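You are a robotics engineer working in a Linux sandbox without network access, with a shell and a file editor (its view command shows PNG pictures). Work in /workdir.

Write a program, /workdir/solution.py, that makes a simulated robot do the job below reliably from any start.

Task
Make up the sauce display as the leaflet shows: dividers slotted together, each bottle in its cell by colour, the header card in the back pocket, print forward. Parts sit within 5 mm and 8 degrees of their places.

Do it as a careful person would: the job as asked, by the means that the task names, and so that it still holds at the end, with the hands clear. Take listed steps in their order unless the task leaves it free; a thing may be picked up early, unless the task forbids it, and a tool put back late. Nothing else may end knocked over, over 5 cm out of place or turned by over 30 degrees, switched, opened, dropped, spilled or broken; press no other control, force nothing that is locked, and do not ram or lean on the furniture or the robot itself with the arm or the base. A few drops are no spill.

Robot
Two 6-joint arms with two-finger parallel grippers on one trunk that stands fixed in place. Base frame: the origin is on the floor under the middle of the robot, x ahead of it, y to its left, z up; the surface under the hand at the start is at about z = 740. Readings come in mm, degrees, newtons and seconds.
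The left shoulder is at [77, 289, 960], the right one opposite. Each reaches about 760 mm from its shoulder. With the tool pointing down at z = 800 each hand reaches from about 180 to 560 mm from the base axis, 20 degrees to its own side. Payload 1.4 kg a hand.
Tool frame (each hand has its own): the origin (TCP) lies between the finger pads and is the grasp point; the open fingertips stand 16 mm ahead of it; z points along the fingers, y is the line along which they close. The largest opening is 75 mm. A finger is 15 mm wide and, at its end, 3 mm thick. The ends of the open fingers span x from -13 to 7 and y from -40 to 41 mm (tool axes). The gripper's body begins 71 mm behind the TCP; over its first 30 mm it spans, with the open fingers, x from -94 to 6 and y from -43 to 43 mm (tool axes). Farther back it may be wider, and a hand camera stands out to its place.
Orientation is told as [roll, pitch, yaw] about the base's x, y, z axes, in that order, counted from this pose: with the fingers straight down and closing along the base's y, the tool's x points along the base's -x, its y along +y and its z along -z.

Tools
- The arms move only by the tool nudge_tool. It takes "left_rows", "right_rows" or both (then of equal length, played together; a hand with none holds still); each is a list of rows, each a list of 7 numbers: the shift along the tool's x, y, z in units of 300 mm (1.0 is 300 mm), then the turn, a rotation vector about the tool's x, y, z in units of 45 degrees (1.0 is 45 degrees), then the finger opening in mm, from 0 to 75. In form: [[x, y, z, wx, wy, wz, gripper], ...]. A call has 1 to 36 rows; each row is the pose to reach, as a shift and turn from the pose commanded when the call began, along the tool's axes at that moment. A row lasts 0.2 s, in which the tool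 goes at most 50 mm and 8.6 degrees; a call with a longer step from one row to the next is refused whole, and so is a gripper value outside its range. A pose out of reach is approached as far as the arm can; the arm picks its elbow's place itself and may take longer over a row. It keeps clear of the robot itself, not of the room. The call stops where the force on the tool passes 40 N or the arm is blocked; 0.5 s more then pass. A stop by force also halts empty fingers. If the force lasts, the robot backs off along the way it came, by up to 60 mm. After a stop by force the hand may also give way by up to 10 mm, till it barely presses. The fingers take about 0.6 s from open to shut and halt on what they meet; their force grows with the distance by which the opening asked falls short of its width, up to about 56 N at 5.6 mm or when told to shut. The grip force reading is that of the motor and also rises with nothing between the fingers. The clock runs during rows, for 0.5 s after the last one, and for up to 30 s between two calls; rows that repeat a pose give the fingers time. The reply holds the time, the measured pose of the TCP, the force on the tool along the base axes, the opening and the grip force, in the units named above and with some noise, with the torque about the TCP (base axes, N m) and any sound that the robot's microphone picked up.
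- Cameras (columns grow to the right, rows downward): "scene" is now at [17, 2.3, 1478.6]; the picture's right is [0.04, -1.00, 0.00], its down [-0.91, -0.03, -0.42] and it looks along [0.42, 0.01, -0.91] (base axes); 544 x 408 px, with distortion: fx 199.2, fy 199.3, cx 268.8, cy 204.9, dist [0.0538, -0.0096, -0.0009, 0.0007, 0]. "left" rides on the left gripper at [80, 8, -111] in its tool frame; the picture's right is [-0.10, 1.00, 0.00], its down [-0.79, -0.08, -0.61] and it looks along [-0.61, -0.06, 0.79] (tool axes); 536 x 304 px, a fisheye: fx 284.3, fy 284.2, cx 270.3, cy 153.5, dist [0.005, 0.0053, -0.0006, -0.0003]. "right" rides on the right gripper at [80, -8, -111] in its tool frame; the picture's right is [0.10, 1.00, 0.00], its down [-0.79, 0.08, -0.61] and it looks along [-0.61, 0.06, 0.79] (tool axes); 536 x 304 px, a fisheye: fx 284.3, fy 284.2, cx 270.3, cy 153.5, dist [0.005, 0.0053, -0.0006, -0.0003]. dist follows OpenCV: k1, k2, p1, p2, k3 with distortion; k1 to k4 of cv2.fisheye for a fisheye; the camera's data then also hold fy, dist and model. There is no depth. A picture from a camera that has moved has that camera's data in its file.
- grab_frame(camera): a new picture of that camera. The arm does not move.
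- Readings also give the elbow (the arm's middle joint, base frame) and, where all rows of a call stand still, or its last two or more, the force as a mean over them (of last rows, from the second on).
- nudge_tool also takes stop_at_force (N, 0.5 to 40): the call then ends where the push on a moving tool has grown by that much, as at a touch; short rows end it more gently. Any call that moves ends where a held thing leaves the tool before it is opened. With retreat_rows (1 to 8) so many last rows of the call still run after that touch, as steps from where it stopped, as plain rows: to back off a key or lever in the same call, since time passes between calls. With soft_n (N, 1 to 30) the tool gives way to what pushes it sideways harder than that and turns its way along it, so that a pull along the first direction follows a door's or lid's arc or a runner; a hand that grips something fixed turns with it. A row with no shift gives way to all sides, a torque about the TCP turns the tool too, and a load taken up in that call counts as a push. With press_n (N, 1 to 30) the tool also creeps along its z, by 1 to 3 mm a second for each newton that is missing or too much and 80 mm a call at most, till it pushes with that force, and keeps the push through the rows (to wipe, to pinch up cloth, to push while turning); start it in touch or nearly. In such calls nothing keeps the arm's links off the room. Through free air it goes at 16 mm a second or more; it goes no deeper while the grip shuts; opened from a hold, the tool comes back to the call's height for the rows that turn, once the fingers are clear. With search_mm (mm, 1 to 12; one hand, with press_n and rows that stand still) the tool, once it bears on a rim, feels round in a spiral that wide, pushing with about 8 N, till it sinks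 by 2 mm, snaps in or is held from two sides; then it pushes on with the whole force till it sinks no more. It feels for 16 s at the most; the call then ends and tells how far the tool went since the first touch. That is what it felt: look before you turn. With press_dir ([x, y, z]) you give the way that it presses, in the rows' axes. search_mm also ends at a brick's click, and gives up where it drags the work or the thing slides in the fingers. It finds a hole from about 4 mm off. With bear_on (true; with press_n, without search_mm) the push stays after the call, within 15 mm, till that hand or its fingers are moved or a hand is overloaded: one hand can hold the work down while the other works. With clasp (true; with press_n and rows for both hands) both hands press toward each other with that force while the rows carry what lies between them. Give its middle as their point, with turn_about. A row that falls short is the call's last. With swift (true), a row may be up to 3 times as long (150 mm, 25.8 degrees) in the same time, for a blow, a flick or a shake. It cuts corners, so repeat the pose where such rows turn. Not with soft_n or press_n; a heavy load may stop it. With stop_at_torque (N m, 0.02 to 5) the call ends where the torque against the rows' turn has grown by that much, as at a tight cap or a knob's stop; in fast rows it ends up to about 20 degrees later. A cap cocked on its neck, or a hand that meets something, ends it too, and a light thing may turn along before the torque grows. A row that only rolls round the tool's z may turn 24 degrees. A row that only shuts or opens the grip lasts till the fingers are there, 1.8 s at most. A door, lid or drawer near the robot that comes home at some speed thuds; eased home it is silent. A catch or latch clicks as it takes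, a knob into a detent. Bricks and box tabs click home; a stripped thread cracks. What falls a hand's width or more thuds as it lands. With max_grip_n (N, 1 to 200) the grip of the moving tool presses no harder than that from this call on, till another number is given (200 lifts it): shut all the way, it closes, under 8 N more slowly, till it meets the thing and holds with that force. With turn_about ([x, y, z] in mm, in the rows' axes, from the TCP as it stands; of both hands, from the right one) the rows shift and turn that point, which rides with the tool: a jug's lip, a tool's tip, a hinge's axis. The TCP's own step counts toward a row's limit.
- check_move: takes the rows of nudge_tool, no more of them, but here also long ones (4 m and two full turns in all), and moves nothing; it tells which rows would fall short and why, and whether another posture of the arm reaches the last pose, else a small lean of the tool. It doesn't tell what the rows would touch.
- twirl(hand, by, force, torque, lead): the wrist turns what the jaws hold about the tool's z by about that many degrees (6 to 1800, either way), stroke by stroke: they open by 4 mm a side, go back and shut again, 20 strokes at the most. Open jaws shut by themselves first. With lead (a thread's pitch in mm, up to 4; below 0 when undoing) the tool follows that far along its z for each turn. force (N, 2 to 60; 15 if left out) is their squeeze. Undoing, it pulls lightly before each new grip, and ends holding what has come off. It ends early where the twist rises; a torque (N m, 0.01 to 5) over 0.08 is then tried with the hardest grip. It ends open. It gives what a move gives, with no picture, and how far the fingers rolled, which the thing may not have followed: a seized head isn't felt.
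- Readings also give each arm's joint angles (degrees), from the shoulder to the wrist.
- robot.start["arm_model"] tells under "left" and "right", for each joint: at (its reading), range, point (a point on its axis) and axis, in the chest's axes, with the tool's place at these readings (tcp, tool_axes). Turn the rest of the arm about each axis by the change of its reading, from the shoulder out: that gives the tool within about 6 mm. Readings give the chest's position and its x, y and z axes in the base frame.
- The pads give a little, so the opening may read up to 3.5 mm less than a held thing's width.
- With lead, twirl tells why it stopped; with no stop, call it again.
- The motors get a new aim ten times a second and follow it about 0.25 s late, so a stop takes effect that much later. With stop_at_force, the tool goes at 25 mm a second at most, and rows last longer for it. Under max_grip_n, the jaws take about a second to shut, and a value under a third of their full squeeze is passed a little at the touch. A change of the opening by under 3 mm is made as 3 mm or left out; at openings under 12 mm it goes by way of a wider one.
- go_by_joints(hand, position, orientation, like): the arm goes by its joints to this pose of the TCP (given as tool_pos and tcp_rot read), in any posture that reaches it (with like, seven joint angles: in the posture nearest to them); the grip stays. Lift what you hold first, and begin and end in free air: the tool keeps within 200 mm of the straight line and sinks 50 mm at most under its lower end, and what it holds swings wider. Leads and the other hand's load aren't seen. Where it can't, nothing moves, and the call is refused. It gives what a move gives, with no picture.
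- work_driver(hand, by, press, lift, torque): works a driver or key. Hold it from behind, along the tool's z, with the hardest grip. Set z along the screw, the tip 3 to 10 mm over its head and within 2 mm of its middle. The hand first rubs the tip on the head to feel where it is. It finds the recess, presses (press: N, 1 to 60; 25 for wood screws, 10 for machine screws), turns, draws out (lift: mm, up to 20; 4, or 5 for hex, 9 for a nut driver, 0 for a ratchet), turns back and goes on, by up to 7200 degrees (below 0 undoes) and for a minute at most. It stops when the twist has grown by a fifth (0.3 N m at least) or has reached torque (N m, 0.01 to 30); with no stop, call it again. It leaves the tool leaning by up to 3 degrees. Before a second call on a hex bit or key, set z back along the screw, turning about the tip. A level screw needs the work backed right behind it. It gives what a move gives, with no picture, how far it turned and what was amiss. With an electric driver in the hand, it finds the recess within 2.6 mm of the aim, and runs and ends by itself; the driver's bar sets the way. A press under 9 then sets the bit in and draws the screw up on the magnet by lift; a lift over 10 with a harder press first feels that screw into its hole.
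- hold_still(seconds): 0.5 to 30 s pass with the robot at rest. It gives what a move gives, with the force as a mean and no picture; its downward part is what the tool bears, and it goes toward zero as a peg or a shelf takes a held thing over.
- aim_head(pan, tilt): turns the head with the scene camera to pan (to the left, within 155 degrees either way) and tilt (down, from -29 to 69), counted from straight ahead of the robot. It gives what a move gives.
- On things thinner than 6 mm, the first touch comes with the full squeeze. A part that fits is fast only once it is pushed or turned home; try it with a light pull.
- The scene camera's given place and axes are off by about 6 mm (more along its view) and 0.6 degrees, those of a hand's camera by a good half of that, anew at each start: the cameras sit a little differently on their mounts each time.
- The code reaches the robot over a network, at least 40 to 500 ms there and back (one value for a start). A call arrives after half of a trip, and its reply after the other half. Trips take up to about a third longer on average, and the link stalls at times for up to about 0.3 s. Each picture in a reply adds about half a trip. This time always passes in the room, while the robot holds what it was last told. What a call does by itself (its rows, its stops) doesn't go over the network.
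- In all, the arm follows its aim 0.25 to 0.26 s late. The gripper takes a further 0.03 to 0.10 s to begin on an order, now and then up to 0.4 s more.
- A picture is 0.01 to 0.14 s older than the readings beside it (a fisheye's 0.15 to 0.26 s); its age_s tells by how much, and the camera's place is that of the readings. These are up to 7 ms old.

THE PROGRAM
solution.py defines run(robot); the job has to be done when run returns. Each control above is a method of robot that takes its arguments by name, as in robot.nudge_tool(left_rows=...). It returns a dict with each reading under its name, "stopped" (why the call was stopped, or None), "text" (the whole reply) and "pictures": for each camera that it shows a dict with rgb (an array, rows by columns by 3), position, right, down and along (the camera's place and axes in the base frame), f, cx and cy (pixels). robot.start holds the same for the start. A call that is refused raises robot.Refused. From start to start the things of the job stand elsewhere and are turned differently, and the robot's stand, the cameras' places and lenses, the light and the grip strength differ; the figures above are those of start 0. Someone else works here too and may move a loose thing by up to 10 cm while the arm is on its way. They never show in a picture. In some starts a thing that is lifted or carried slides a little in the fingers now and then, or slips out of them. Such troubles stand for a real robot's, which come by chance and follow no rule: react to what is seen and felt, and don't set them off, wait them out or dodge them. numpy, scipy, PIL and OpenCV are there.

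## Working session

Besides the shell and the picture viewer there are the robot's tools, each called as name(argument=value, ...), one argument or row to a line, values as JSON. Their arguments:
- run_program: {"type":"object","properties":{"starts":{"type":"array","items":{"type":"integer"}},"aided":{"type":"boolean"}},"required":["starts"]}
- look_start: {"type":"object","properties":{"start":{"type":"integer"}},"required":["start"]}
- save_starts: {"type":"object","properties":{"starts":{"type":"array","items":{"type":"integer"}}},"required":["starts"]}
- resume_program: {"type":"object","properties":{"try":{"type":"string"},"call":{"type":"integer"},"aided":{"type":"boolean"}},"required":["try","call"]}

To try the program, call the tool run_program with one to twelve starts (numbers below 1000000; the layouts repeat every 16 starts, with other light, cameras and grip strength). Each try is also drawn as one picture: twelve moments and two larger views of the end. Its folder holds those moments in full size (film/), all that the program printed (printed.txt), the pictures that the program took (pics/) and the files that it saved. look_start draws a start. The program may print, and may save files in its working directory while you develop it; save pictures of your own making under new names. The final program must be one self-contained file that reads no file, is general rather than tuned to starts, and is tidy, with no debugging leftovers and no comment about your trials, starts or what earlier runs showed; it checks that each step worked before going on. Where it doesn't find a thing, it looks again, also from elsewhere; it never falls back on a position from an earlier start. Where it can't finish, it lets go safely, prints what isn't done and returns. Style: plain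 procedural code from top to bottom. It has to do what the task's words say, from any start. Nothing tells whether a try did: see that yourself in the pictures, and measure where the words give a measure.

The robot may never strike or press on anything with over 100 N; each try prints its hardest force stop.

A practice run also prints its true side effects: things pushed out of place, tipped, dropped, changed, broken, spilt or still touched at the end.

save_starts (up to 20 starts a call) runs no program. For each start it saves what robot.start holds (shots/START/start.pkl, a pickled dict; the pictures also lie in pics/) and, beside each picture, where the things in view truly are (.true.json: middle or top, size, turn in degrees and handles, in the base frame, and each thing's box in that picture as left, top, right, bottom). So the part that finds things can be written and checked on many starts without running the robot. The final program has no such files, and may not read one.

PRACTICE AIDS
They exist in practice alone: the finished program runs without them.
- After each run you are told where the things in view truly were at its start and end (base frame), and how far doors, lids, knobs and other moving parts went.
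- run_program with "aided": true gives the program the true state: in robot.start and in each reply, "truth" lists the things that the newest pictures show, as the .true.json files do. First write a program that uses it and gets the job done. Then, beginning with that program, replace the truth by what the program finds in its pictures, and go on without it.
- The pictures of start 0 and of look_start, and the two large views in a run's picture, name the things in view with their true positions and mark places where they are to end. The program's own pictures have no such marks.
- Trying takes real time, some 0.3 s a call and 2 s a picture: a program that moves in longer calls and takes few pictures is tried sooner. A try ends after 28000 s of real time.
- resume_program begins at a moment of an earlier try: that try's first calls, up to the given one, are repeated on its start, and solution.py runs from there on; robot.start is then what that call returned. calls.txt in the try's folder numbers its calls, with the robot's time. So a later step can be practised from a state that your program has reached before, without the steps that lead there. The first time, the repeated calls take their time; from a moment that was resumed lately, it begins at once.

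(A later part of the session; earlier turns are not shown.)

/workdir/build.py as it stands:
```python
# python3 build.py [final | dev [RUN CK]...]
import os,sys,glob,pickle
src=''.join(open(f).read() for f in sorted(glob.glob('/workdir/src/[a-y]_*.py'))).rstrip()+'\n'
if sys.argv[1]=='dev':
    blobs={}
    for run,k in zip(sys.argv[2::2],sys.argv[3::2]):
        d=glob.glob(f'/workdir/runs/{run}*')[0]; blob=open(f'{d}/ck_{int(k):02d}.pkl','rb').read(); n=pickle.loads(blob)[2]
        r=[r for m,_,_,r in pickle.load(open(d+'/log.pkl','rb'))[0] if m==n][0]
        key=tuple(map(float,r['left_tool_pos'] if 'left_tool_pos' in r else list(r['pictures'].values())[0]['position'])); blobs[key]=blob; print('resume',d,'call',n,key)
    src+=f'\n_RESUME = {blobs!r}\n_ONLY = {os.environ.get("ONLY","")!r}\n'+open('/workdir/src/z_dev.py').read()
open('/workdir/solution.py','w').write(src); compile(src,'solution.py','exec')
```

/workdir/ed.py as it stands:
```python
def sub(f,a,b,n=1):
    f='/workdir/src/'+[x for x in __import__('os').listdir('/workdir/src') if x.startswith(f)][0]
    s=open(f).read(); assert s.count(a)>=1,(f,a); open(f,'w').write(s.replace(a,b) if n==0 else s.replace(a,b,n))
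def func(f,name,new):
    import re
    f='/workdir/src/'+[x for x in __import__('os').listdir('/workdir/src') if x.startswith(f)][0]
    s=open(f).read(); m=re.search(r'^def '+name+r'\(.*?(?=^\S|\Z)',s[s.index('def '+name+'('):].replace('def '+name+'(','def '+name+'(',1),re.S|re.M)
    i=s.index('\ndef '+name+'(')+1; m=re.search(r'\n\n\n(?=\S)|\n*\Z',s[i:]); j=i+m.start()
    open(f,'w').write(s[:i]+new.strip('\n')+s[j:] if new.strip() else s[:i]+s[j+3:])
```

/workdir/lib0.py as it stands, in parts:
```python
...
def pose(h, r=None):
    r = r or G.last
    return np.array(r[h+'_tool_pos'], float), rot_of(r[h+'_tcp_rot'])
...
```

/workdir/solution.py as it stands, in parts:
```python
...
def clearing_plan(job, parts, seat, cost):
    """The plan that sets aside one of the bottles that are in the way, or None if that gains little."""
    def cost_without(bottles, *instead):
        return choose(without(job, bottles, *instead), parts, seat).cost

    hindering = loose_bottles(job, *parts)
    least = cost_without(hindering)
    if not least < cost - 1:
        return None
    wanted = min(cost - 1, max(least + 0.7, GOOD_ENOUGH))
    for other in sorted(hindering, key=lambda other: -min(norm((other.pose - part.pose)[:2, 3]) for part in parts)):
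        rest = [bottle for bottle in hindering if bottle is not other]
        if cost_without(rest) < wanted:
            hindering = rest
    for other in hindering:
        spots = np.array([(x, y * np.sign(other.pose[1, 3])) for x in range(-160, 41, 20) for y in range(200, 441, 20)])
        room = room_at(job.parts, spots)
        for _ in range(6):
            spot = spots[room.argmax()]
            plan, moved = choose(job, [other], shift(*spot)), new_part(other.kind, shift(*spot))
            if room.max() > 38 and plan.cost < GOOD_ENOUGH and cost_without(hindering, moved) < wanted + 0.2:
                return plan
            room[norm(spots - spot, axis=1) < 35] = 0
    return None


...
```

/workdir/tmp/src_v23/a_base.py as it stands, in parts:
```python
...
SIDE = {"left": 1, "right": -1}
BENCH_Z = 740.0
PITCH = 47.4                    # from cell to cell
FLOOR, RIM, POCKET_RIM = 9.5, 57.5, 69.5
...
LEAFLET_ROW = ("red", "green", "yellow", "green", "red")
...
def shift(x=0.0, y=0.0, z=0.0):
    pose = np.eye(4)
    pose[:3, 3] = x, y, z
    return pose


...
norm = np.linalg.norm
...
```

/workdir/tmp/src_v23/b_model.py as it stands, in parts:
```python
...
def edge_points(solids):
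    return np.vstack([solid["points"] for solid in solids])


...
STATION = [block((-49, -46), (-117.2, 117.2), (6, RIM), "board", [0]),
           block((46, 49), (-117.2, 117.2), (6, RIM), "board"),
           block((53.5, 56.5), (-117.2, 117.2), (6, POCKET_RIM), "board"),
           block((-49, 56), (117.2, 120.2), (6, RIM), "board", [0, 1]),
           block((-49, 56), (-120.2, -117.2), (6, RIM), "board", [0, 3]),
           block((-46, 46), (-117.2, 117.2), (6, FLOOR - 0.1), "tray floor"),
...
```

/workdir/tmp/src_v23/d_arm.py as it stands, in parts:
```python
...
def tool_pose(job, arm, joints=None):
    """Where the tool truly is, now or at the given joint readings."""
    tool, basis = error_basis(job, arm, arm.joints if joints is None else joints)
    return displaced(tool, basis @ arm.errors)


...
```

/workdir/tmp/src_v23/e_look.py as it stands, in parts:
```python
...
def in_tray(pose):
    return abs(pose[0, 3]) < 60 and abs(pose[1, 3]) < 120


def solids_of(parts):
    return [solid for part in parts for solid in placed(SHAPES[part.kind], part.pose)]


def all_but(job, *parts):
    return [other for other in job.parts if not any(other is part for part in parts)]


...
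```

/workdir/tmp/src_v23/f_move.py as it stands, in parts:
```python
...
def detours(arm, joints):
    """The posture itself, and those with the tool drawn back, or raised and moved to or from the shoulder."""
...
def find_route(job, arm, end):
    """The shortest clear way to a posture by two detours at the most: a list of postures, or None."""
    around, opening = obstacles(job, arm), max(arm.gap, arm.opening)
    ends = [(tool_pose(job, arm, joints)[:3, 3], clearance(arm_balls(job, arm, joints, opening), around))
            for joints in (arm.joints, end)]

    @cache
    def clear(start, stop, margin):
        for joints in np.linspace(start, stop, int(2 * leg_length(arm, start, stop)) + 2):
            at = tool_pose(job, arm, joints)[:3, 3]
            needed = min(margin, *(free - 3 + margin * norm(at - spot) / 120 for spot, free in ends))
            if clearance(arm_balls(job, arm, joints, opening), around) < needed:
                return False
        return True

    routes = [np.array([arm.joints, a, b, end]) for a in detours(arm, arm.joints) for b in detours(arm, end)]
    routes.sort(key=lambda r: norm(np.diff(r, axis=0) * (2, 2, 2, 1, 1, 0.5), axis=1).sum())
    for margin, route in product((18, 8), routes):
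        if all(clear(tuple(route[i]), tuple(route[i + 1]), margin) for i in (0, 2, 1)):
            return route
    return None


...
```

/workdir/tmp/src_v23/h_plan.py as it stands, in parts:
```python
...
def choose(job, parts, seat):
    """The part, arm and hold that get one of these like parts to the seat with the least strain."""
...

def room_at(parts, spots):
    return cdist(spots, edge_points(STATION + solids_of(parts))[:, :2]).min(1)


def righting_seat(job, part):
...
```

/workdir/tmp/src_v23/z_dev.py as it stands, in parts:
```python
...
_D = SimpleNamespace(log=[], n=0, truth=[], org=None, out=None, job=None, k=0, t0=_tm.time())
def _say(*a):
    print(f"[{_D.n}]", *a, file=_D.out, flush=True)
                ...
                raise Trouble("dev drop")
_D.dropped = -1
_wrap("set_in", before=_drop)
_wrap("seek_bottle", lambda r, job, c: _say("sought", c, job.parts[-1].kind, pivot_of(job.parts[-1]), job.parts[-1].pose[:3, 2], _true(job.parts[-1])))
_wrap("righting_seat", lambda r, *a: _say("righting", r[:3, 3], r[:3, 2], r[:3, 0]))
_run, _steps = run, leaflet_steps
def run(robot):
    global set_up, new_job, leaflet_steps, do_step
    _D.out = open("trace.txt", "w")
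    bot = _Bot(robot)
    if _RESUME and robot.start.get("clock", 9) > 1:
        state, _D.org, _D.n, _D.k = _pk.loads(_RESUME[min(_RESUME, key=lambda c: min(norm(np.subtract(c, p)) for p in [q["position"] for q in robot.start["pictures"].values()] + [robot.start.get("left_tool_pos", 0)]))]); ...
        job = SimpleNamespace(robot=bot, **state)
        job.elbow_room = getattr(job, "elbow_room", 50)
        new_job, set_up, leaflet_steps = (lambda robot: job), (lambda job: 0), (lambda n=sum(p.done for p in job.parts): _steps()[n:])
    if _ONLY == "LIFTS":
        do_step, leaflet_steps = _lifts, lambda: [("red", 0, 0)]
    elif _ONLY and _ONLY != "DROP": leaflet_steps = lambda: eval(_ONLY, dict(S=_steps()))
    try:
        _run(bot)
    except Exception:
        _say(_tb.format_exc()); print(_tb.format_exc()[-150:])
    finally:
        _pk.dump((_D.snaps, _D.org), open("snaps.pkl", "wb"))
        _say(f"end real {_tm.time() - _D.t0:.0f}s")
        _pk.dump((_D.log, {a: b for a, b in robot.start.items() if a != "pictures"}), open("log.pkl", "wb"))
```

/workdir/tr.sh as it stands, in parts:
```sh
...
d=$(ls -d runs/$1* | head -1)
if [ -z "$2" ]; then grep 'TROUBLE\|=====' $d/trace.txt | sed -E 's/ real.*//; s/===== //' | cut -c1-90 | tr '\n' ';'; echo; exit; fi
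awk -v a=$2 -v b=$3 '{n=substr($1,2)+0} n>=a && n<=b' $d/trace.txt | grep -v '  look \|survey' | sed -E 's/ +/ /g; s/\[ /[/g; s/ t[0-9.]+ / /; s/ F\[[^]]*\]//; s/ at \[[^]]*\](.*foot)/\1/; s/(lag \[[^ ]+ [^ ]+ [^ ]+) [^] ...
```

View /workdir/tmp/leaflets.png

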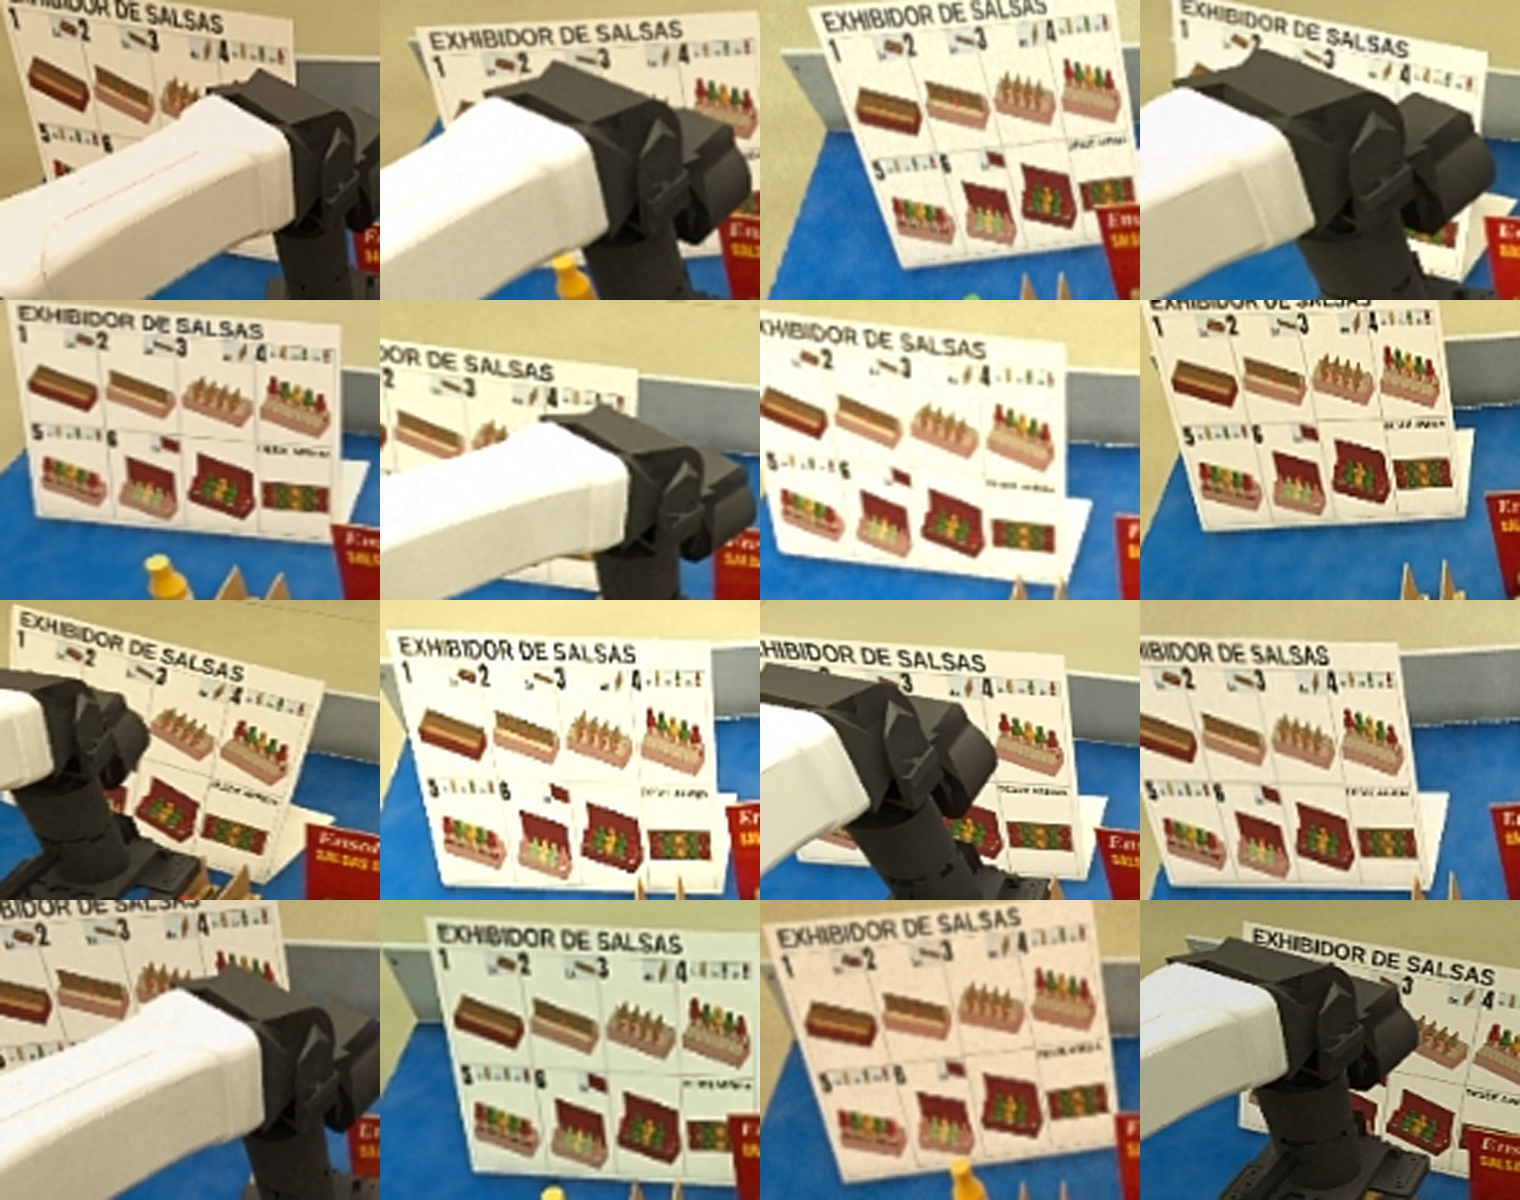

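```bash
cd /workdir && python3 - <<'EOF'
from ed import *
sub('z','_D.dropped = -1\n','''_D.dropped = -1
_carry = carry_out
def carry_out(job, plan):
    part = plan.part
    if _ONLY == "MOVE" and part.kind in LEAFLET_ROW and not job.mishaps and not in_tray(part.pose):
        true = part.pose
        for _ in range(30):
            a, r = _D.dice.uniform(0, 2 * np.pi), _D.dice.uniform(25, 100)
            part.pose = shift(r * np.cos(a), r * np.sin(a)) @ true
            if part.pose[0, 3] > -180 and abs(part.pose[1, 3]) > 160 and room_at(all_but(job, part), part.pose[None, :2, 3])[0] > 35:
                other = choose(job, [part], plan.seat)
                if other.cost < 3:
                    _say("FAKE MOVE", true[:2, 3], "believed", part.pose[:2, 3]); vars(plan).update(vars(other)); break
        else: part.pose = true
    _carry(job, plan)
''')
sub('z','''    elif _ONLY and _ONLY != "DROP":''','''    elif _ONLY == "MOVE": leaflet_steps = lambda: _steps()[:11]
    elif _ONLY and _ONLY != "DROP":''')
EOF
ONLY=MOVE python3 build.py dev && python3 -c "import solution"
```

```text
(no output)
```

run_program(
  starts=[112,116,118,121],
  aided=true,
)

```text
start 112: the program ran to its end; ended at 1056 s after 564 calls; force stops 0; side effects: none; picture: runs/026_start112/film.png
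truly, at the start (base frame, mm): long divider middle [335.0, 0.0, 780.0], turned -90.0 degrees; short divider middle [560.0, 250.0, 780.0], turned 0.0 degrees; short divider middle [560.0, 195.0, 780.0], turned 0.0 degrees; short divider middle [560.0, -195.0, 780.0], turned 0.0 degrees; short divider middle [560.0, -250.0, 780.0], turned 0.0 degrees; header card middle [590.0, 0.0, 838.0], turned -90.0 degrees; red sauce bottle middle [296.0, 321.0, 796.0], turned 138.0 degrees; red sauce bottle middle [453.0, 165.0, 796.0], turned -80.0 degrees; green sauce bottle middle [330.0, 227.0, 796.0], turned 64.0 degrees; green sauce bottle middle [504.0, 392.0, 796.0], turned -19.0 degrees; yellow sauce bottle middle [360.0, -342.0, 796.0], turned 110.0 degrees; yellow sauce bottle middle [468.0, 279.0, 796.0], turned -118.0 degrees; green sauce bottle middle [454.0, -191.0, 796.0], turned -95.0 degrees; green sauce bottle middle [568.0, -394.0, 796.0], turned -22.0 degrees; red sauce bottle middle [358.0, -215.0, 796.0], turned -60.0 degrees; red sauce bottle middle [444.0, -329.0, 796.0], turned 129.0 degrees
truly, at the end (base frame, mm): long divider middle [466.0, 0.0, 784.0], turned -90.0 degrees; short divider middle [465.0, 23.0, 784.0], turned -2.0 degrees; short divider middle [466.0, 71.0, 784.0], turned 0.0 degrees; short divider middle [465.0, -24.0, 784.0], turned 0.0 degrees; short divider middle [465.0, -71.0, 784.0], turned 0.0 degrees; header card middle [590.0, 0.0, 838.0], turned -90.0 degrees; red sauce bottle middle [296.0, 321.0, 796.0], turned 138.0 degrees; red sauce bottle middle [489.0, 92.0, 806.0], turned -110.0 degrees; green sauce bottle middle [330.0, 227.0, 796.0], turned 64.0 degrees; green sauce bottle middle [490.0, 45.0, 806.0],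 turned -109.0 degrees; yellow sauce bottle middle [441.0, 0.0, 806.0], turned 125.0 degrees; yellow sauce bottle middle [489.0, 0.0, 806.0], turned -133.0 degrees; green sauce bottle middle [454.0, -191.0, 796.0], turned -95.0 degrees; green sauce bottle middle [487.0, -47.0, 806.0], turned 38.0 degrees; red sauce bottle middle [358.0, -215.0, 796.0], turned -60.0 degrees; red sauce bottle middle [488.0, -94.0, 806.0], turned 174.0 degrees
green: the part is not where it was
red: the part is not where it was
yellow: the part is not where it was

start 116: the program ran to its end; ended at 1051 s after 623 calls; force stops 0; side effects: none; picture: runs/026_start116/film.png
truly, at the start (base frame, mm): long divider middle [335.0, 150.0, 780.0], turned -90.0 degrees; short divider middle [560.0, 400.0, 780.0], turned 0.0 degrees; short divider middle [560.0, 345.0, 780.0], turned 0.0 degrees; short divider middle [560.0, -45.0, 780.0], turned 0.0 degrees; short divider middle [560.0, -100.0, 780.0], turned 0.0 degrees; header card middle [590.0, 150.0, 838.0], turned -90.0 degrees; red sauce bottle middle [390.0, 418.0, 796.0], turned -93.0 degrees; red sauce bottle middle [439.0, 335.0, 796.0], turned -42.0 degrees; green sauce bottle middle [329.0, 366.0, 796.0], turned -92.0 degrees; green sauce bottle middle [397.0, 529.0, 796.0], turned -42.0 degrees; yellow sauce bottle middle [365.0, -102.0, 796.0], turned -44.0 degrees; yellow sauce bottle middle [562.0, 467.0, 796.0], turned -84.0 degrees; green sauce bottle middle [449.0, -19.0, 796.0], turned -61.0 degrees; green sauce bottle middle [551.0, -208.0, 796.0], turned 156.0 degrees; red sauce bottle middle [350.0, -26.0, 796.0], turned 40.0 degrees; red sauce bottle middle [477.0, -173.0, 796.0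], turned -80.0 degrees
truly, at the end (base frame, mm): long divider middle [466.0, 150.0, 784.0], turned -90.0 degrees; short divider middle [466.0, 174.0, 784.0], turned -1.0 degrees; short divider middle [465.0, 222.0, 784.0], turned 0.0 degrees; short divider middle [466.0, 79.0, 784.0], turned 0.0 degrees; short divider middle [466.0, 126.0, 784.0], turned 0.0 degrees; header card middle [590.0, 150.0, 838.0], turned -90.0 degrees; red sauce bottle middle [390.0, 418.0, 796.0], turned -93.0 degrees; red sauce bottle middle [489.0, 244.0, 806.0], turned -87.0 degrees; green sauce bottle middle [329.0, 366.0, 796.0], turned -92.0 degrees; green sauce bottle middle [490.0, 196.0, 806.0], turned -162.0 degrees; yellow sauce bottle middle [440.0, 150.0, 806.0], turned -148.0 degrees; yellow sauce bottle middle [489.0, 150.0, 806.0], turned -129.0 degrees; green sauce bottle middle [303.0, -289.0, 796.0], turned -151.0 degrees; green sauce bottle middle [491.0, 104.0, 806.0], turned -129.0 degrees; red sauce bottle middle [350.0, -26.0, 796.0], turned 40.0 degrees; red sauce bottle middle [490.0, 57.0, 806.0], turned -5.0 degrees
short divider: the part is not where it was
short divider: a move ended early: out of reach
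red: the part is not where it was

start 118: the program ran to its end; ended at 908 s after 567 calls; force stops 0; side effects: none; picture: runs/026_start118/film.png
truly, at the start (base frame, mm): long divider middle [435.0, 0.0, 780.0], turned -90.0 degrees; short divider middle [660.0, 250.0, 780.0], turned 0.0 degrees; short divider middle [660.0, 195.0, 780.0], turned 0.0 degrees; short divider middle [660.0, -195.0, 780.0], turned 0.0 degrees; short divider middle [660.0, -250.0, 780.0], turned 0.0 degrees; header card middle [690.0, 0.0, 838.0], turned -90.0 degrees; red sauce bottle middle [394.0, 303.0, 796.0], turned 53.0 degrees; red sauce bottle middle [533.0, 164.0, 796.0], turned -80.0 degrees; green sauce bottle middle [467.0, 169.0, 796.0], turned -64.0 degrees; green sauce bottle middle [534.0, 402.0, 796.0], turned -70.0 degrees; yellow sauce bottle middle [393.0, -307.0, 796.0], turned 13.0 degrees; yellow sauce bottle middle [523.0, 241.0, 796.0], turned -94.0 degrees; green sauce bottle middle [530.0, -181.0, 796.0], turned -136.0 degrees; green sauce bottle middle [522.0, -366.0, 796.0], turned -136.0 degrees; red sauce bottle middle [418.0, -226.0, 796.0], turned -121.0 degrees; red sauce bottle middle [517.0, -302.0, 796.0], turned 90.0 degrees
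truly, at the end (base frame, mm): long divider middle [566.0, -1.0, 784.0], turned -90.0 degrees; short divider middle [566.0, 23.0, 784.0], turned 0.0 degrees; short divider middle [566.0, 70.0, 784.0], turned 0.0 degrees; short divider middle [566.0, -25.0, 784.0], turned 0.0 degrees; short divider middle [566.0, -72.0, 784.0], turned 0.0 degrees; header card middle [690.0, 0.0, 838.0], turned -90.0 degrees; red sauce bottle middle [589.0, 95.0, 806.0], turned -67.0 degrees; red sauce bottle middle [533.0, 164.0, 796.0], turned -80.0 degrees; green sauce bottle middle [467.0, 169.0, 796.0], turned -64.0 degrees; green sauce bottle middle [589.0, 46.0, 806.0], turned -70.0 degrees; yellow sauce bottle middle [543.0, -1.0, 806.0], turned 58.0 degrees; yellow sauce bottle middle [589.0, -3.0, 806.0], turned -140.0 degrees; green sauce bottle middle [587.0, -50.0, 806.0], turned -62.0 degrees; green sauce bottle middle [522.0, -366.0, 796.0], turned -136.0 degrees; red sauce bottle middle [590.0, -94.0, 806.0], turned -106.0 degrees; red sauce bottle middle [517.0, -302.0, 796.0], turned 90.0 degrees
yellow: the part is not where it was
green: the part is not where it was
red: the part is not where it was

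start 121: the program ran to its end; ended at 1010 s after 626 calls; force stops 0; side effects: none; picture: runs/026_start121/film.png
truly, at the start (base frame, mm): long divider middle [385.0, -50.0, 780.0], turned -90.0 degrees; short divider middle [610.0, 200.0, 780.0], turned 0.0 degrees; short divider middle [610.0, 145.0, 780.0], turned 0.0 degrees; short divider middle [610.0, -245.0, 780.0], turned 0.0 degrees; short divider middle [610.0, -300.0, 780.0], turned 0.0 degrees; header card middle [640.0, -50.0, 838.0], turned -90.0 degrees; red sauce bottle middle [447.0, 126.0, 796.0], turned -101.0 degrees; red sauce bottle middle [521.0, 143.0, 796.0], turned 114.0 degrees; green sauce bottle middle [351.0, 147.0, 796.0], turned 131.0 degrees; green sauce bottle middle [406.0, 244.0, 796.0], turned 118.0 degrees; yellow sauce bottle middle [456.0, -406.0, 796.0], turned 62.0 degrees; yellow sauce bottle middle [548.0, 239.0, 796.0], turned -91.0 degrees; green sauce bottle middle [485.0, -256.0, 796.0], turned -57.0 degrees; green sauce bottle middle [591.0, -354.0, 796.0], turned -120.0 degrees; red sauce bottle middle [395.0, -239.0, 796.0], turned -179.0 degrees; red sauce bottle middle [421.0, -327.0, 796.0], turned -104.0 degrees
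truly, at the end (base frame, mm): long divider middle [515.0, -50.0, 784.0], turned -90.0 degrees; short divider middle [516.0, -27.0, 784.0], turned 0.0 degrees; short divider middle [516.0, 20.0, 784.0], turned 0.0 degrees; short divider middle [515.0, -122.0, 784.0], turned 0.0 degrees; short divider middle [515.0, -74.0, 784.0], turned 1.0 degrees; header card middle [640.0, -50.0, 838.0], turned -90.0 degrees; red sauce bottle middle [540.0, 43.0, 806.0], turned -132.0 degrees; red sauce bottle middle [521.0, 143.0, 796.0], turned 114.0 degrees; green sauce bottle middle [351.0, 147.0, 796.0], turned 131.0 degrees; green sauce bottle middle [538.0, -4.0, 806.0], turned 102.0 degrees; yellow sauce bottle middle [539.0, -50.0, 806.0], turned 122.0 degrees; yellow sauce bottle middle [493.0, -53.0, 806.0], turned -61.0 degrees; green sauce bottle middle [485.0, -256.0, 796.0], turned -57.0 degrees; green sauce bottle middle [540.0, -97.0, 806.0], turned -60.0 degrees; red sauce bottle middle [395.0, -239.0, 796.0], turned -179.0 degrees; red sauce bottle middle [540.0, -144.0, 806.0], turned -74.0 degrees
short divider: the part is not where it was
green: the part is not where it was
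green: the part is not where it was
red: the part is not where it was
red: the part is not where it was
```

```bash
cd /workdir && for s in 112 116 118 121; do echo "== $s"; grep 'FAKE\|TROUBLE\|sought' runs/026_start$s/trace.txt | sed -E 's/ +/ /g' | cut -c1-110; done
```

```text
== 112
[261] FAKE MOVE [ 2.2 279.2] believed [ -3.3 254.3]
[301] FAKE MOVE [ 37.4 391.3] believed [ 68.4 388.3]
[342] FAKE MOVE [ 101.6 -394. ] believed [ 91.9 -314. ]
[346] TROUBLE the part is not where it was
[356] sought green green [ 104.2 -392.8 55.9] [-0. -0. 1.] est-true [ 1.2 1.2 -0.1] tilt 0 yaw -22.0
[401] FAKE MOVE [-13.4 163.8] believed [ 8.8 182. ]
[444] FAKE MOVE [ -21.8 -327.8] believed [ -31.9 -402.3]
[448] TROUBLE the part is not where it was
[458] sought red red [ -20.6 -328.1 56. ] [-0. 0. 1.] est-true [ 0.4 0.9 -0. ] tilt 0 yaw 129.0
[503] FAKE MOVE [-105.2 -341.2] believed [ -58.6 -270.8]
[507] TROUBLE the part is not where it was
[517] sought yellow yellow [-104.9 -342. 56.1] [-0. 0. 1.] est-true [ 0.1 -0. 0.1] tilt 0 yaw 110.0
== 116
[69] FAKE MOVE [ -16.7 -168.9] believed [ -10.4 -204.6]
[72] TROUBLE the part is not where it was
[82] sought green green [ -16.8 -169.9 56.1] [ 0. -0. 1.] est-true [-0.8 -0.9 0.1] tilt 0 yaw -61.0
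[212] FAKE MOVE [-100.5 -251.6] believed [-136.4 -248.4]
[216] TROUBLE a move ended early: out of reach
[226] sought yellow yellow [-100.6 -252.4 56.1] [-0. -0. 1.] est-true [-0.6 -0.4 0.1] tilt 0 yaw -44.0
[354] FAKE MOVE [ 94.6 314.7] believed [ 78.9 370.8]
[394] FAKE MOVE [-68.6 377.2] believed [-93.6 402. ]
[435] FAKE MOVE [ 83.4 -357.6] believed [ 104.3 -332.5]
[477] FAKE MOVE [-25.9 184.4] believed [-14.6 216.2]
[519] FAKE MOVE [ 11.3 -322.9] believed [ 12.5 -389.8]
[523] TROUBLE the part is not where it was
[533] sought red red [ 12.4 -322.4 55.9] [ 0. -0. 1.] est-true [ 0.4 0.6 -0.1] tilt 0 yaw -80.0
[578] FAKE MOVE [ -40.9 -440.9] believed [ -78.1 -422.5]
== 118
[265] FAKE MOVE [-42.4 240.5] believed [-66.3 334.3]
[270] TROUBLE the part is not where it was
[280] sought yellow yellow [-41.9 240.5 56.1] [-0. 0. 1.] est-true [ 0.1 -0.5 0.1] tilt 0 yaw -94.0
[326] FAKE MOVE [-32.3 401.4] believed [-93.4 343. ]
[331] TROUBLE the part is not where it was
[341] sought green green [-30.8 401.5 55.9] [0. 0. 1.] est-true [ 0.2 -0.5 -0.1] tilt 0 yaw -70.0
[384] FAKE MOVE [ -36.4 -179.9] believed [ -30.1 -215.6]
[424] FAKE MOVE [-171.7 302.9] believed [-133.8 237.6]
[428] TROUBLE the part is not where it was
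[438] sought red red [-170.3 302.3 55.9] [-0. 0. 1.] est-true [ 0.7 -0.7 -0.1] tilt 0 yaw 53.0
[484] FAKE MOVE [-147.4 -225.6] believed [-163.1 -169.6]
[524] FAKE MOVE [-172.3 -306.6] believed [-151.5 -281.5]
== 121
[173] FAKE MOVE [ 32.8 289.2] believed [ 23.1 369.2]
[176] TROUBLE the part is not where it was
[186] sought yellow yellow [ 33.9 287.8 56. ] [-0. 0. 1.] est-true [ 0.9 -1.2 -0. ] tilt 0 yaw -91.0
[310] FAKE MOVE [ -58.6 -356.3] believed [ -36.4 -338.2]
[351] FAKE MOVE [-109.7 294.2] believed [-172.2 290.3]
[355] TROUBLE the part is not where it was
[365] sought green green [-108.6 292.6 55.9] [-0. 0. 1.] est-true [ 0.4 -1.4 -0.1] tilt 0 yaw 118.0
[409] FAKE MOVE [ 74.1 -302.5] believed [ 64. -377.1]
[413] TROUBLE the part is not where it was
[423] sought green green [ 76.4 -303.2 55.9] [ 0. -0. 1.] est-true [ 0.4 0.8 -0.1] tilt 0 yaw -120.0
[468] FAKE MOVE [-68.9 175.7] believed [-22.3 246.1]
[472] TROUBLE the part is not where it was
[482] sought red red [-67.9 175.7 56. ] [0. 0. 1.] est-true [ 0.1 -0.3 -0. ] tilt 0 yaw -101.0
[525] FAKE MOVE [ -94.6 -275.9] believed [-160.6 -289. ]
[529] TROUBLE the part is not where it was
[539] sought red red [ -93.6 -276. 56. ] [ 0. -0. 1.] est-true [ 0.4 1. -0. ] tilt 0 yaw -104.0
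[583] FAKE MOVE [-37.1 440.7] believed [-55.5 386.7]
```

```bash
cd /workdir && cat > t61.py <<'EOF'
import re,glob,sys,numpy as np
rows=[]
for d in sorted(glob.glob(f'runs/{sys.argv[1]}*')):
    kind=None; on=False; cur=None
    for l in open(d+'/trace.txt'):
        t=l.split('] ',1)[-1].strip()
        if t.startswith('plan'):
            kind=t.split()[1]; start=np.array(re.search(r'part \[([^]]*)\]',t)[1].split(),float); seat=np.array(re.search(r'seat \[([^]]*)\]',t)[1].split(),float)
        if t.startswith('--'):
            on=t=='-- set_in' and kind in('red','green','yellow')
            if on: cur=[start]; rows.append((d[-3:],seat,cur))
        if on and 'foot' in t and 'lag' in t: cur.append(np.array(re.search(r'foot \[([^]]*)\]',t)[1].split(),float))
n=len(rows); print(n,'carries; max z pct',np.percentile([max(p[2] for p in c) for _,_,c in rows],[10,50,90,100]))
for s,seat,c in rows:
    if min(p[0] for p in c[1:])<-150: print(s,' '.join(str(p.round().astype(int).tolist()) for p in c))
EOF
python3 t61.py 025; python3 t50.py 0 2>&1 | tail -30 | cut -c1-200
```

```text
131 carries; max z pct [ 97.4 128.6 166.9 213.1]
113 [-74, -179, 0] [-106, -426, 213] [-165, -420, 36]
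113 [-160, 294, 0] [-294, 274, 143] [21, 53, 101]
114 [-49, -174, 0] [-103, -196, 135] [-163, -437, 155] [-163, -438, 38]
116 [-17, -169, 0] [-44, -195, 75] [-102, -431, 156] [-165, -440, 36]
120 [-173, -90, 0] [-212, -140, 134] [-84, -440, 156] [-84, -440, 39]
120 [-18, -193, 0] [-70, -224, 129] [-166, -401, 105] [-165, -400, 37]
120 [-152, 355, 0] [-161, 352, 134] [-31, 55, 129] [17, 50, 98]
126 [-38, -196, 0] [-94, -204, 84] [-188, -416, 213] [-144, -441, 39]
127 [-136, -268, 0] [-193, -286, 141] [-27, -4, 99]
Traceback (most recent call last):
  File "/workdir/t50.py", line 5, in <module>
    L,st=pickle.load(open(d+'/log.pkl','rb')); txt=open(d+'/trace.txt').read()
                     ~~~~^^^^^^^^^^^^^^^^^^^
FileNotFoundError: [Errno 2] No such file or directory: 'runs/002_start1/log.pkl'
```

```bash
cd /workdir && cat t50.py; for r in 016 017 018 019 020 021 024; do python3 t50.py $r 2>/dev/null | cut -c1-190; done | head -50
```

```text
from dev import *
import re
for pre in sys.argv[1:]:
 for d in sorted(glob.glob(f'runs/{pre}*')):
    L,st=pickle.load(open(d+'/log.pkl','rb')); txt=open(d+'/trace.txt').read()
    N=[x for x in L if x[1]=='nudge_tool']; print(d[5:],'lifts',txt.count('-- take'),'slides',sorted({m[2] for m in re.finditer(r'\[(\d+)\]\s+slid (\S+)',txt) if float(m[2])>5})[:12], 'other',[m[1]+m[2][:30] for m in re.finditer(r'\[(\d+)\] TROUBLE(.*)',txt) if 'held thing' not in m[2]])
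    for i,(n,name,k,r) in enumerate(N):
        if r['stopped'] and 'held thing' in r['stopped']:
            h='left' if '(left' in r['stopped'] or 'right_rows' not in k else 'right'
            g=[x for x in N[:i] if 'max_grip_n' in x[2] and h+'_rows' in x[2]][-1]
            p=[x for x in N[:i] if h+'_rows' in x[2]][-1]; at=np.array(g[3][h+'_tool_pos'])
            T=[x[3]['truth'] for x in L if x[0]>n and x[1]=='grab_frame' and x[2]['camera']=='scene'][:2]
            T=[t for t in T[-1] if 'bottle' in t['name']] if T else []
            t=min(T,key=lambda t:norm((t['centre']-at)[:2])-60*(t['tilt']>20)*(norm((t['centre']-at)[:2])<130))
            print('   ',n,h[0],r['stopped'][11:16],'/',len(k[h+'_rows']),'n',n-g[0],'prev %3.0f now %3.0f'%(p[3][h+'_tool_pos'][2]-at[2],r[h+'_tool_pos'][2]-at[2]),'rot',np.round(g[3][h+'_tcp_rot']),'gap',r[h+'_finger_gap'],'->',np.round((t['centre']-at)[:2]),t['centre'][2],'tilt',t['tilt'],r.get('heard',''))
016_start64 lifts 16 slides [] other []
016_start65 lifts 18 slides [] other []
016_start66 lifts 17 slides [] other []
016_start67 lifts 16 slides [] other []
016_start68 lifts 18 slides [] other ['502 a move ended early: out of re']
016_start69 lifts 16 slides [] other []
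016_start70 lifts 17 slides [] other []
    355 r row 4 / 8 n 4 prev  19 now  71 rot [  0. -43. -15.] gap 0.0 -> [-12.   2.] 796.0 tilt 0 
016_start71 lifts 16 slides [] other []
016_start72 lifts 5 slides [] other ['236 the part is not within reach', '242 the part is not within reach', '248 the part is not within reach', '254 the part is not within reach', '260 the 
016_start73 lifts 18 slides [] other []
016_start78 lifts 17 slides [] other []
016_start79 lifts 17 slides [] other []
017_start65 lifts 1 slides [] other []
018_start78 lifts 1 slides [] other []
019_start81 lifts 1 slides [] other ['69 the part is not within reach', '73 the part is not within reach', '77 the part is not within reach', '81 the part is not within reach', '85 the part 
019_start82 lifts 17 slides [] other []
019_start83 lifts 16 slides ['5.8', '6.0'] other []
019_start84 lifts 18 slides [] other ['556 the part does not stand in it']
019_start86 lifts 17 slides [] other []
019_start88 lifts 23 slides ['5.6', '5.7'] other ['449 the part is not within reach']
019_start89 lifts 19 slides [] other ['789 the part binds where it stand', '811 no such part is to be seen', '827 no such part is to be seen', '843 no such part is to be seen', '859 no such 
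019_start90 lifts 22 slides [] other ['111 a move ended early: out of re', '150 a move ended early: out of re', '188 a move ended early: out of re', '227 a move ended early: out of re']
019_start91 lifts 16 slides [] other []
019_start92 lifts 16 slides [] other []
019_start94 lifts 20 slides ['5.3'] other ['813 the part does not stand in it']
    410 r row 5 / 5 n 1 prev   0 now  28 rot [ -1. -47.  15.] gap 10.3 -> [-11.   9.] 796.0 tilt 0 
019_start95 lifts 17 slides [] other []
020_start100 lifts 17 slides [] other []
020_start101 lifts 16 slides [] other []
020_start102 lifts 16 slides [] other []
020_start104 lifts 22 slides ['13.9', '14.3', '14.4'] other ['363 the part has slid in the fing']
    380 l row 3 / 3 n 13 prev  -1 now   1 rot [ -0. -41.  16.] gap 0.0 -> [3. 0.] 796.0 tilt 0 
    398 l row 5 / 5 n 1 prev   0 now  22 rot [ -2. -44. -13.] gap 0.0 -> [-9.  3.] 796.0 tilt 0 
    421 l row 5 / 7 n 6 prev  13 now  73 rot [ -2. -51.   3.] gap 0.0 -> [-24.  -5.] 796.0 tilt 0 
020_start105 lifts 18 slides [] other []
020_start106 lifts 18 slides [] other []
    430 l row 5 / 5 n 1 prev   0 now  28 rot [  3. -33. -18.] gap 0.0 -> [-5. -2.] 796.0 tilt 0 
    493 r row 4 / 7 n 4 prev  23 now 100 rot [  1. -38.  72.] gap 0.0 -> [ 1. -2.] 796.0 tilt 0 
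020_start110 lifts 19 slides [] other ['530 the part binds where it stand']
    297 l row 5 / 5 n 1 prev   0 now  26 rot [ -1. -52.  15.] gap 0.0 -> [-15.   1.] 796.0 tilt 0 
020_start111 lifts 16 slides [] other []
020_start96 lifts 16 slides [] other []
020_start97 lifts 15 slides ['5.4', '5.5'] other ['674 no such part is to be seen', '686 no such part is to be seen', '698 no such part is to be seen', '710 no such part is to be seen', '722
    373 l row 5 / 7 n 4 prev  24 now 118 rot [ -0. -36.  74.] gap 0.0 -> [-74.   7.] 20.0 tilt 90 thud
020_start98 lifts 18 slides [] other []
020_start99 lifts 16 slides [] other []
021_start104 lifts 40 slides [] other ['478 the part is not where it was', '489 the part is not where it was', '952 the part is not where it was', '963 the part is not where it was']
    142 l row 6 / 7 n 4 prev  22 now 116 rot [ -0. -22.   2.] gap 0.0 -> [75. -5.] 760.0 tilt 90 
021_start106 lifts 40 slides ['19.1', '19.3', '19.5', '5.1'] other ['511 the part has slid in the fing']
```

```bash
cd /workdir && cp -r src tmp/src_v24 && (timeout 570 python3 t19.py > tmp/t19_before.txt 2>&1; echo done) && sed -E 's/v[0-9]+//g; s/NOWATCH//g' tmp/t19_before.txt | awk '{s=$1; for(i=2;i<=NF;i++) if($i ~ /^[*!]/) s=s" "$i; print s, $(NF-1), $NF}'
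```

```text
done
L0 [43s, 860s]
L1 *gR25:0.2 [43s, 917s]
L2 *rR25:0.3 [44s, 901s]
L3 [39s, 887s]
L4 *yR25:0.4 [47s, 904s]
L5 [41s, 881s]
L6 [33s, 902s]
L7 [39s, 876s]
L8 *rR25:0.2 *gR25:0.1 [47s, 950s]
L9 *yL25:0.2 [45s, 911s]
L10 [38s, 881s]
L11 [37s, 876s]
L12 [41s, 873s]
L13 [39s, 878s]
L14 *rL32:0.3 [37s, 928s]
L15 [40s, 872s]
```

```bash
cd /workdir && cat > e8.py <<'EOF'
from ed import *
sub('a','''BENCH_Z = 740.0
''','''BENCH_Z, BENCH_FRONT = 740.0, -210.0
''')
sub('f','''    """The shortest clear way to a posture by two detours at the most: a list of postures, or None."""''',
'''    """The shortest clear way to a posture by two detours at the most: a list of postures, or None.
    A way that keeps the load well over the bench is preferred."""''')
sub('f','''    routes = [np.array([arm.joints, a, b, end]) for a in detours(arm, arm.joints) for b in detours(arm, end)]
    routes.sort(key=lambda r: norm(np.diff(r, axis=0) * (2, 2, 2, 1, 1, 0.5), axis=1).sum())
''','''    @cache
    def overhang(joints):
        return max(0, BENCH_FRONT + 50 - (tool_pose(job, arm, np.array(joints)) @ arm.grip)[0, 3]) if arm.load else 0

    def effort(route):
        turning = norm(np.diff(route, axis=0) * (2, 2, 2, 1, 1, 0.5), axis=1).sum()
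        return turning + overhang(tuple(route[1])) + overhang(tuple(route[2]))

    routes = [np.array([arm.joints, a, b, end]) for a in detours(arm, arm.joints) for b in detours(arm, end)]
    routes.sort(key=effort)
''')
func('h','room_at','''def room_at(parts, spots):
    """How far spots on the bench are from the things on it, and from its front edge."""
    return np.minimum(cdist(spots, edge_points(STATION + solids_of(parts))[:, :2]).min(1), spots[:, 0] - BENCH_FRONT)
''')
EOF
python3 e8.py && (timeout 570 python3 t19.py > tmp/t19_after.txt 2>&1; echo done) && sed -E 's/v[0-9]+//g; s/NOWATCH//g' tmp/t19_after.txt | awk '{s=$1; for(i=2;i<=NF;i++) if($i ~ /^[*!]/) s=s" "$i; print s, $(NF-1), $NF}'
```

```text
done
L0 [47s, 860s]
L1 *gR25:0.2 [44s, 917s]
L2 *rR25:0.3 [40s, 902s]
L3 [38s, 887s]
L4 *yR25:0.3 [47s, 906s]
L5 [42s, 882s]
L6 [35s, 902s]
L7 [41s, 879s]
L8 *rR25:0.2 *gR25:0.1 [50s, 949s]
L9 *yL25:0.2 [49s, 911s]
L10 [42s, 881s]
L11 [41s, 876s]
L12 [45s, 873s]
L13 [41s, 878s]
L14 *rL32:0.3 [38s, 930s]
L15 [42s, 874s]
```

```bash
cd /workdir && python3 - <<'EOF'
from ed import *
func('h','room_at','''def room_at(parts, spots):
    """How far spots on the bench are from the things on it."""
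    return cdist(spots, edge_points(STATION + solids_of(parts))[:, :2]).min(1)
''')
sub('h','''        room = room_at(job.parts, spots)
''','''        room = np.minimum(room_at(job.parts, spots), spots[:, 0] - BENCH_FRONT)
''')
EOF
diff <(sed -E 's/ \[[0-9]+s.*//' tmp/t19_before.txt | tr ' ' '\n') <(sed -E 's/ \[[0-9]+s.*//' tmp/t19_after.txt | tr ' ' '\n') | grep '^[<>]' | tr '\n' ' '; echo; python3 build.py final && awk 'length>120' solution.py | wc -l && sed -n '/choosing how to take a part/,$p' solution.py | sed -n '1,60p'
```

```text
< rR39:0.8v8 > rR46:0.8v7 < *yR25:0.4NOWATCH > *yR25:0.3NOWATCH < yR46:1.5v8 > yR46:1.1v8 
0
# ---------------------------------------------------------------- choosing how to take a part

# How each kind of part is handled:
#   width, opening, let_go   its width in the fingers, and their opening before and after
#   turns, skews             the turns that leave it the same, and how far the fingers may be swung round on it
#   grip, lift, slide        the force and the height to lift it with, and how far it may slide in the fingers
#   yields                   the arm's lag that tells that it bears on something
#   entry, guided            the heights over its seat at which it enters the tray, and from which on it is guided
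#   holds                    the tool's poses on it, each with a measure of how little it is liked
#   course                   the stops on its way in, from the lowest up: height, shift to the back,
#                            and, as for the left arm, shift to the left, tilt and swing
FIRM_GRIP = 30
HANDLING = {}

# A divider passes the tray's rim swung a little aside, which makes it shorter than the tray.
DIVIDER = dict(width=3, opening=30, let_go=18, turns=(0, 180), skews=(0,), grip=FIRM_GRIP, lift=32, slide=12, yields=7)
HANDLING["long divider"] = SimpleNamespace(
    **DIVIDER, entry=RIM - FLOOR, guided=46, course=((12, 0, 0, 0, 0), (42, -18, 0, 0, 10)),
    holds=[(shift(0, PITCH * k, 59) @ pointing(90, tilt), (k + 2) / 3 + abs(tilt - 25) / 100)
           for k, least in ((-2, 15), (-1, 25)) for tilt in range(least, 46, 5)])
HANDLING["short divider"] = SimpleNamespace(
    **DIVIDER, entry=DIVIDER_H, guided=34.5, course=((39, 0, 0, 0, 0), (44, 0, 0, 0, -15)),
    holds=[(shift(0, -30, 59) @ pointing(90, tilt), abs(tilt - 28) / 100) for tilt in range(10, 53, 6)])

# The header card dips its near corner in front of the pocket's tall back wall, leans on that wall, enters,
# and then slides to the pocket's near end, which makes room for the far corner.
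HANDLING["header card"] = SimpleNamespace(
    width=3.0, opening=50, let_go=24, turns=(0,), skews=range(0, 25, 4), grip=10, lift=80, slide=np.inf, yields=12,
    entry=POCKET_RIM - FLOOR + 8, guided=46,
    course=((14, 0, 0, 0, 0), (32, 0, 2.5, -4, 0), (48, 1.5, 2.5, -4, 0), (49, 1.5, 2.5, -4, 0),
            (51, 2.5, -5, -4, 0), (61, 3, -5, -4, 0), (62, 3, -5, -4, 0), (63.5, -2, -5, -4, 0)),
    holds=[(shift(0, -s * 80, CARD_H - 28) @ pointing(90 * s, tilt), tilt / 300)
           for s in (-1, 1) for tilt in (45, 55, 65, 72, 77, 81, 85, 89)])

# A standing bottle is taken by its cap, a fallen one by its body.
BOTTLE = dict(skews=(0,), grip=FIRM_GRIP, lift=25, slide=7, yields=2, entry=DIVIDER_H, guided=0, course=((0,) * 5,))
HANDLING.update(dict.fromkeys(LEAFLET_ROW, SimpleNamespace(
    **BOTTLE, width=24.7, opening=62, let_go=40, turns=range(-90, 91, 15),
    holds=[(shift(z=105) @ pointing(0, tilt), abs(tilt - 25) / 100) for tilt in (15, 25, 32, 39, 46, 53)])))
HANDLING.update(dict.fromkeys(FALLEN.values(), SimpleNamespace(
    **BOTTLE, width=39.0, opening=58, let_go=58, turns=(0,),
    holds=[(shift(-2, 0, 57) @ pointing(0, tilt) @ turn("z", roll), 0)
           for tilt in range(40, 141, 10) for roll in (0, 180)])))

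STAND_OFF, HOVER = 60, 26
GOOD_ENOUGH = 3.2               # the cost of a plan under which no bottle is set aside for it


def opening_for(part):
    return HANDLING[part.kind].let_go if in_tray(part.pose) else HANDLING[part.kind].opening


def entry_height(kind, seat):
    """The height over a seat, in the tray or outside it, under which a part may meet something."""
    return HANDLING[kind].entry if in_tray(seat) else HANDLING[kind].lift - 12


def over(arm, kind, seat, rise):
    """Where a part should be on its way in, at a height over its seat."""
    heights, *columns = np.transpose(HANDLING[kind].course) * in_tray(seat)
```

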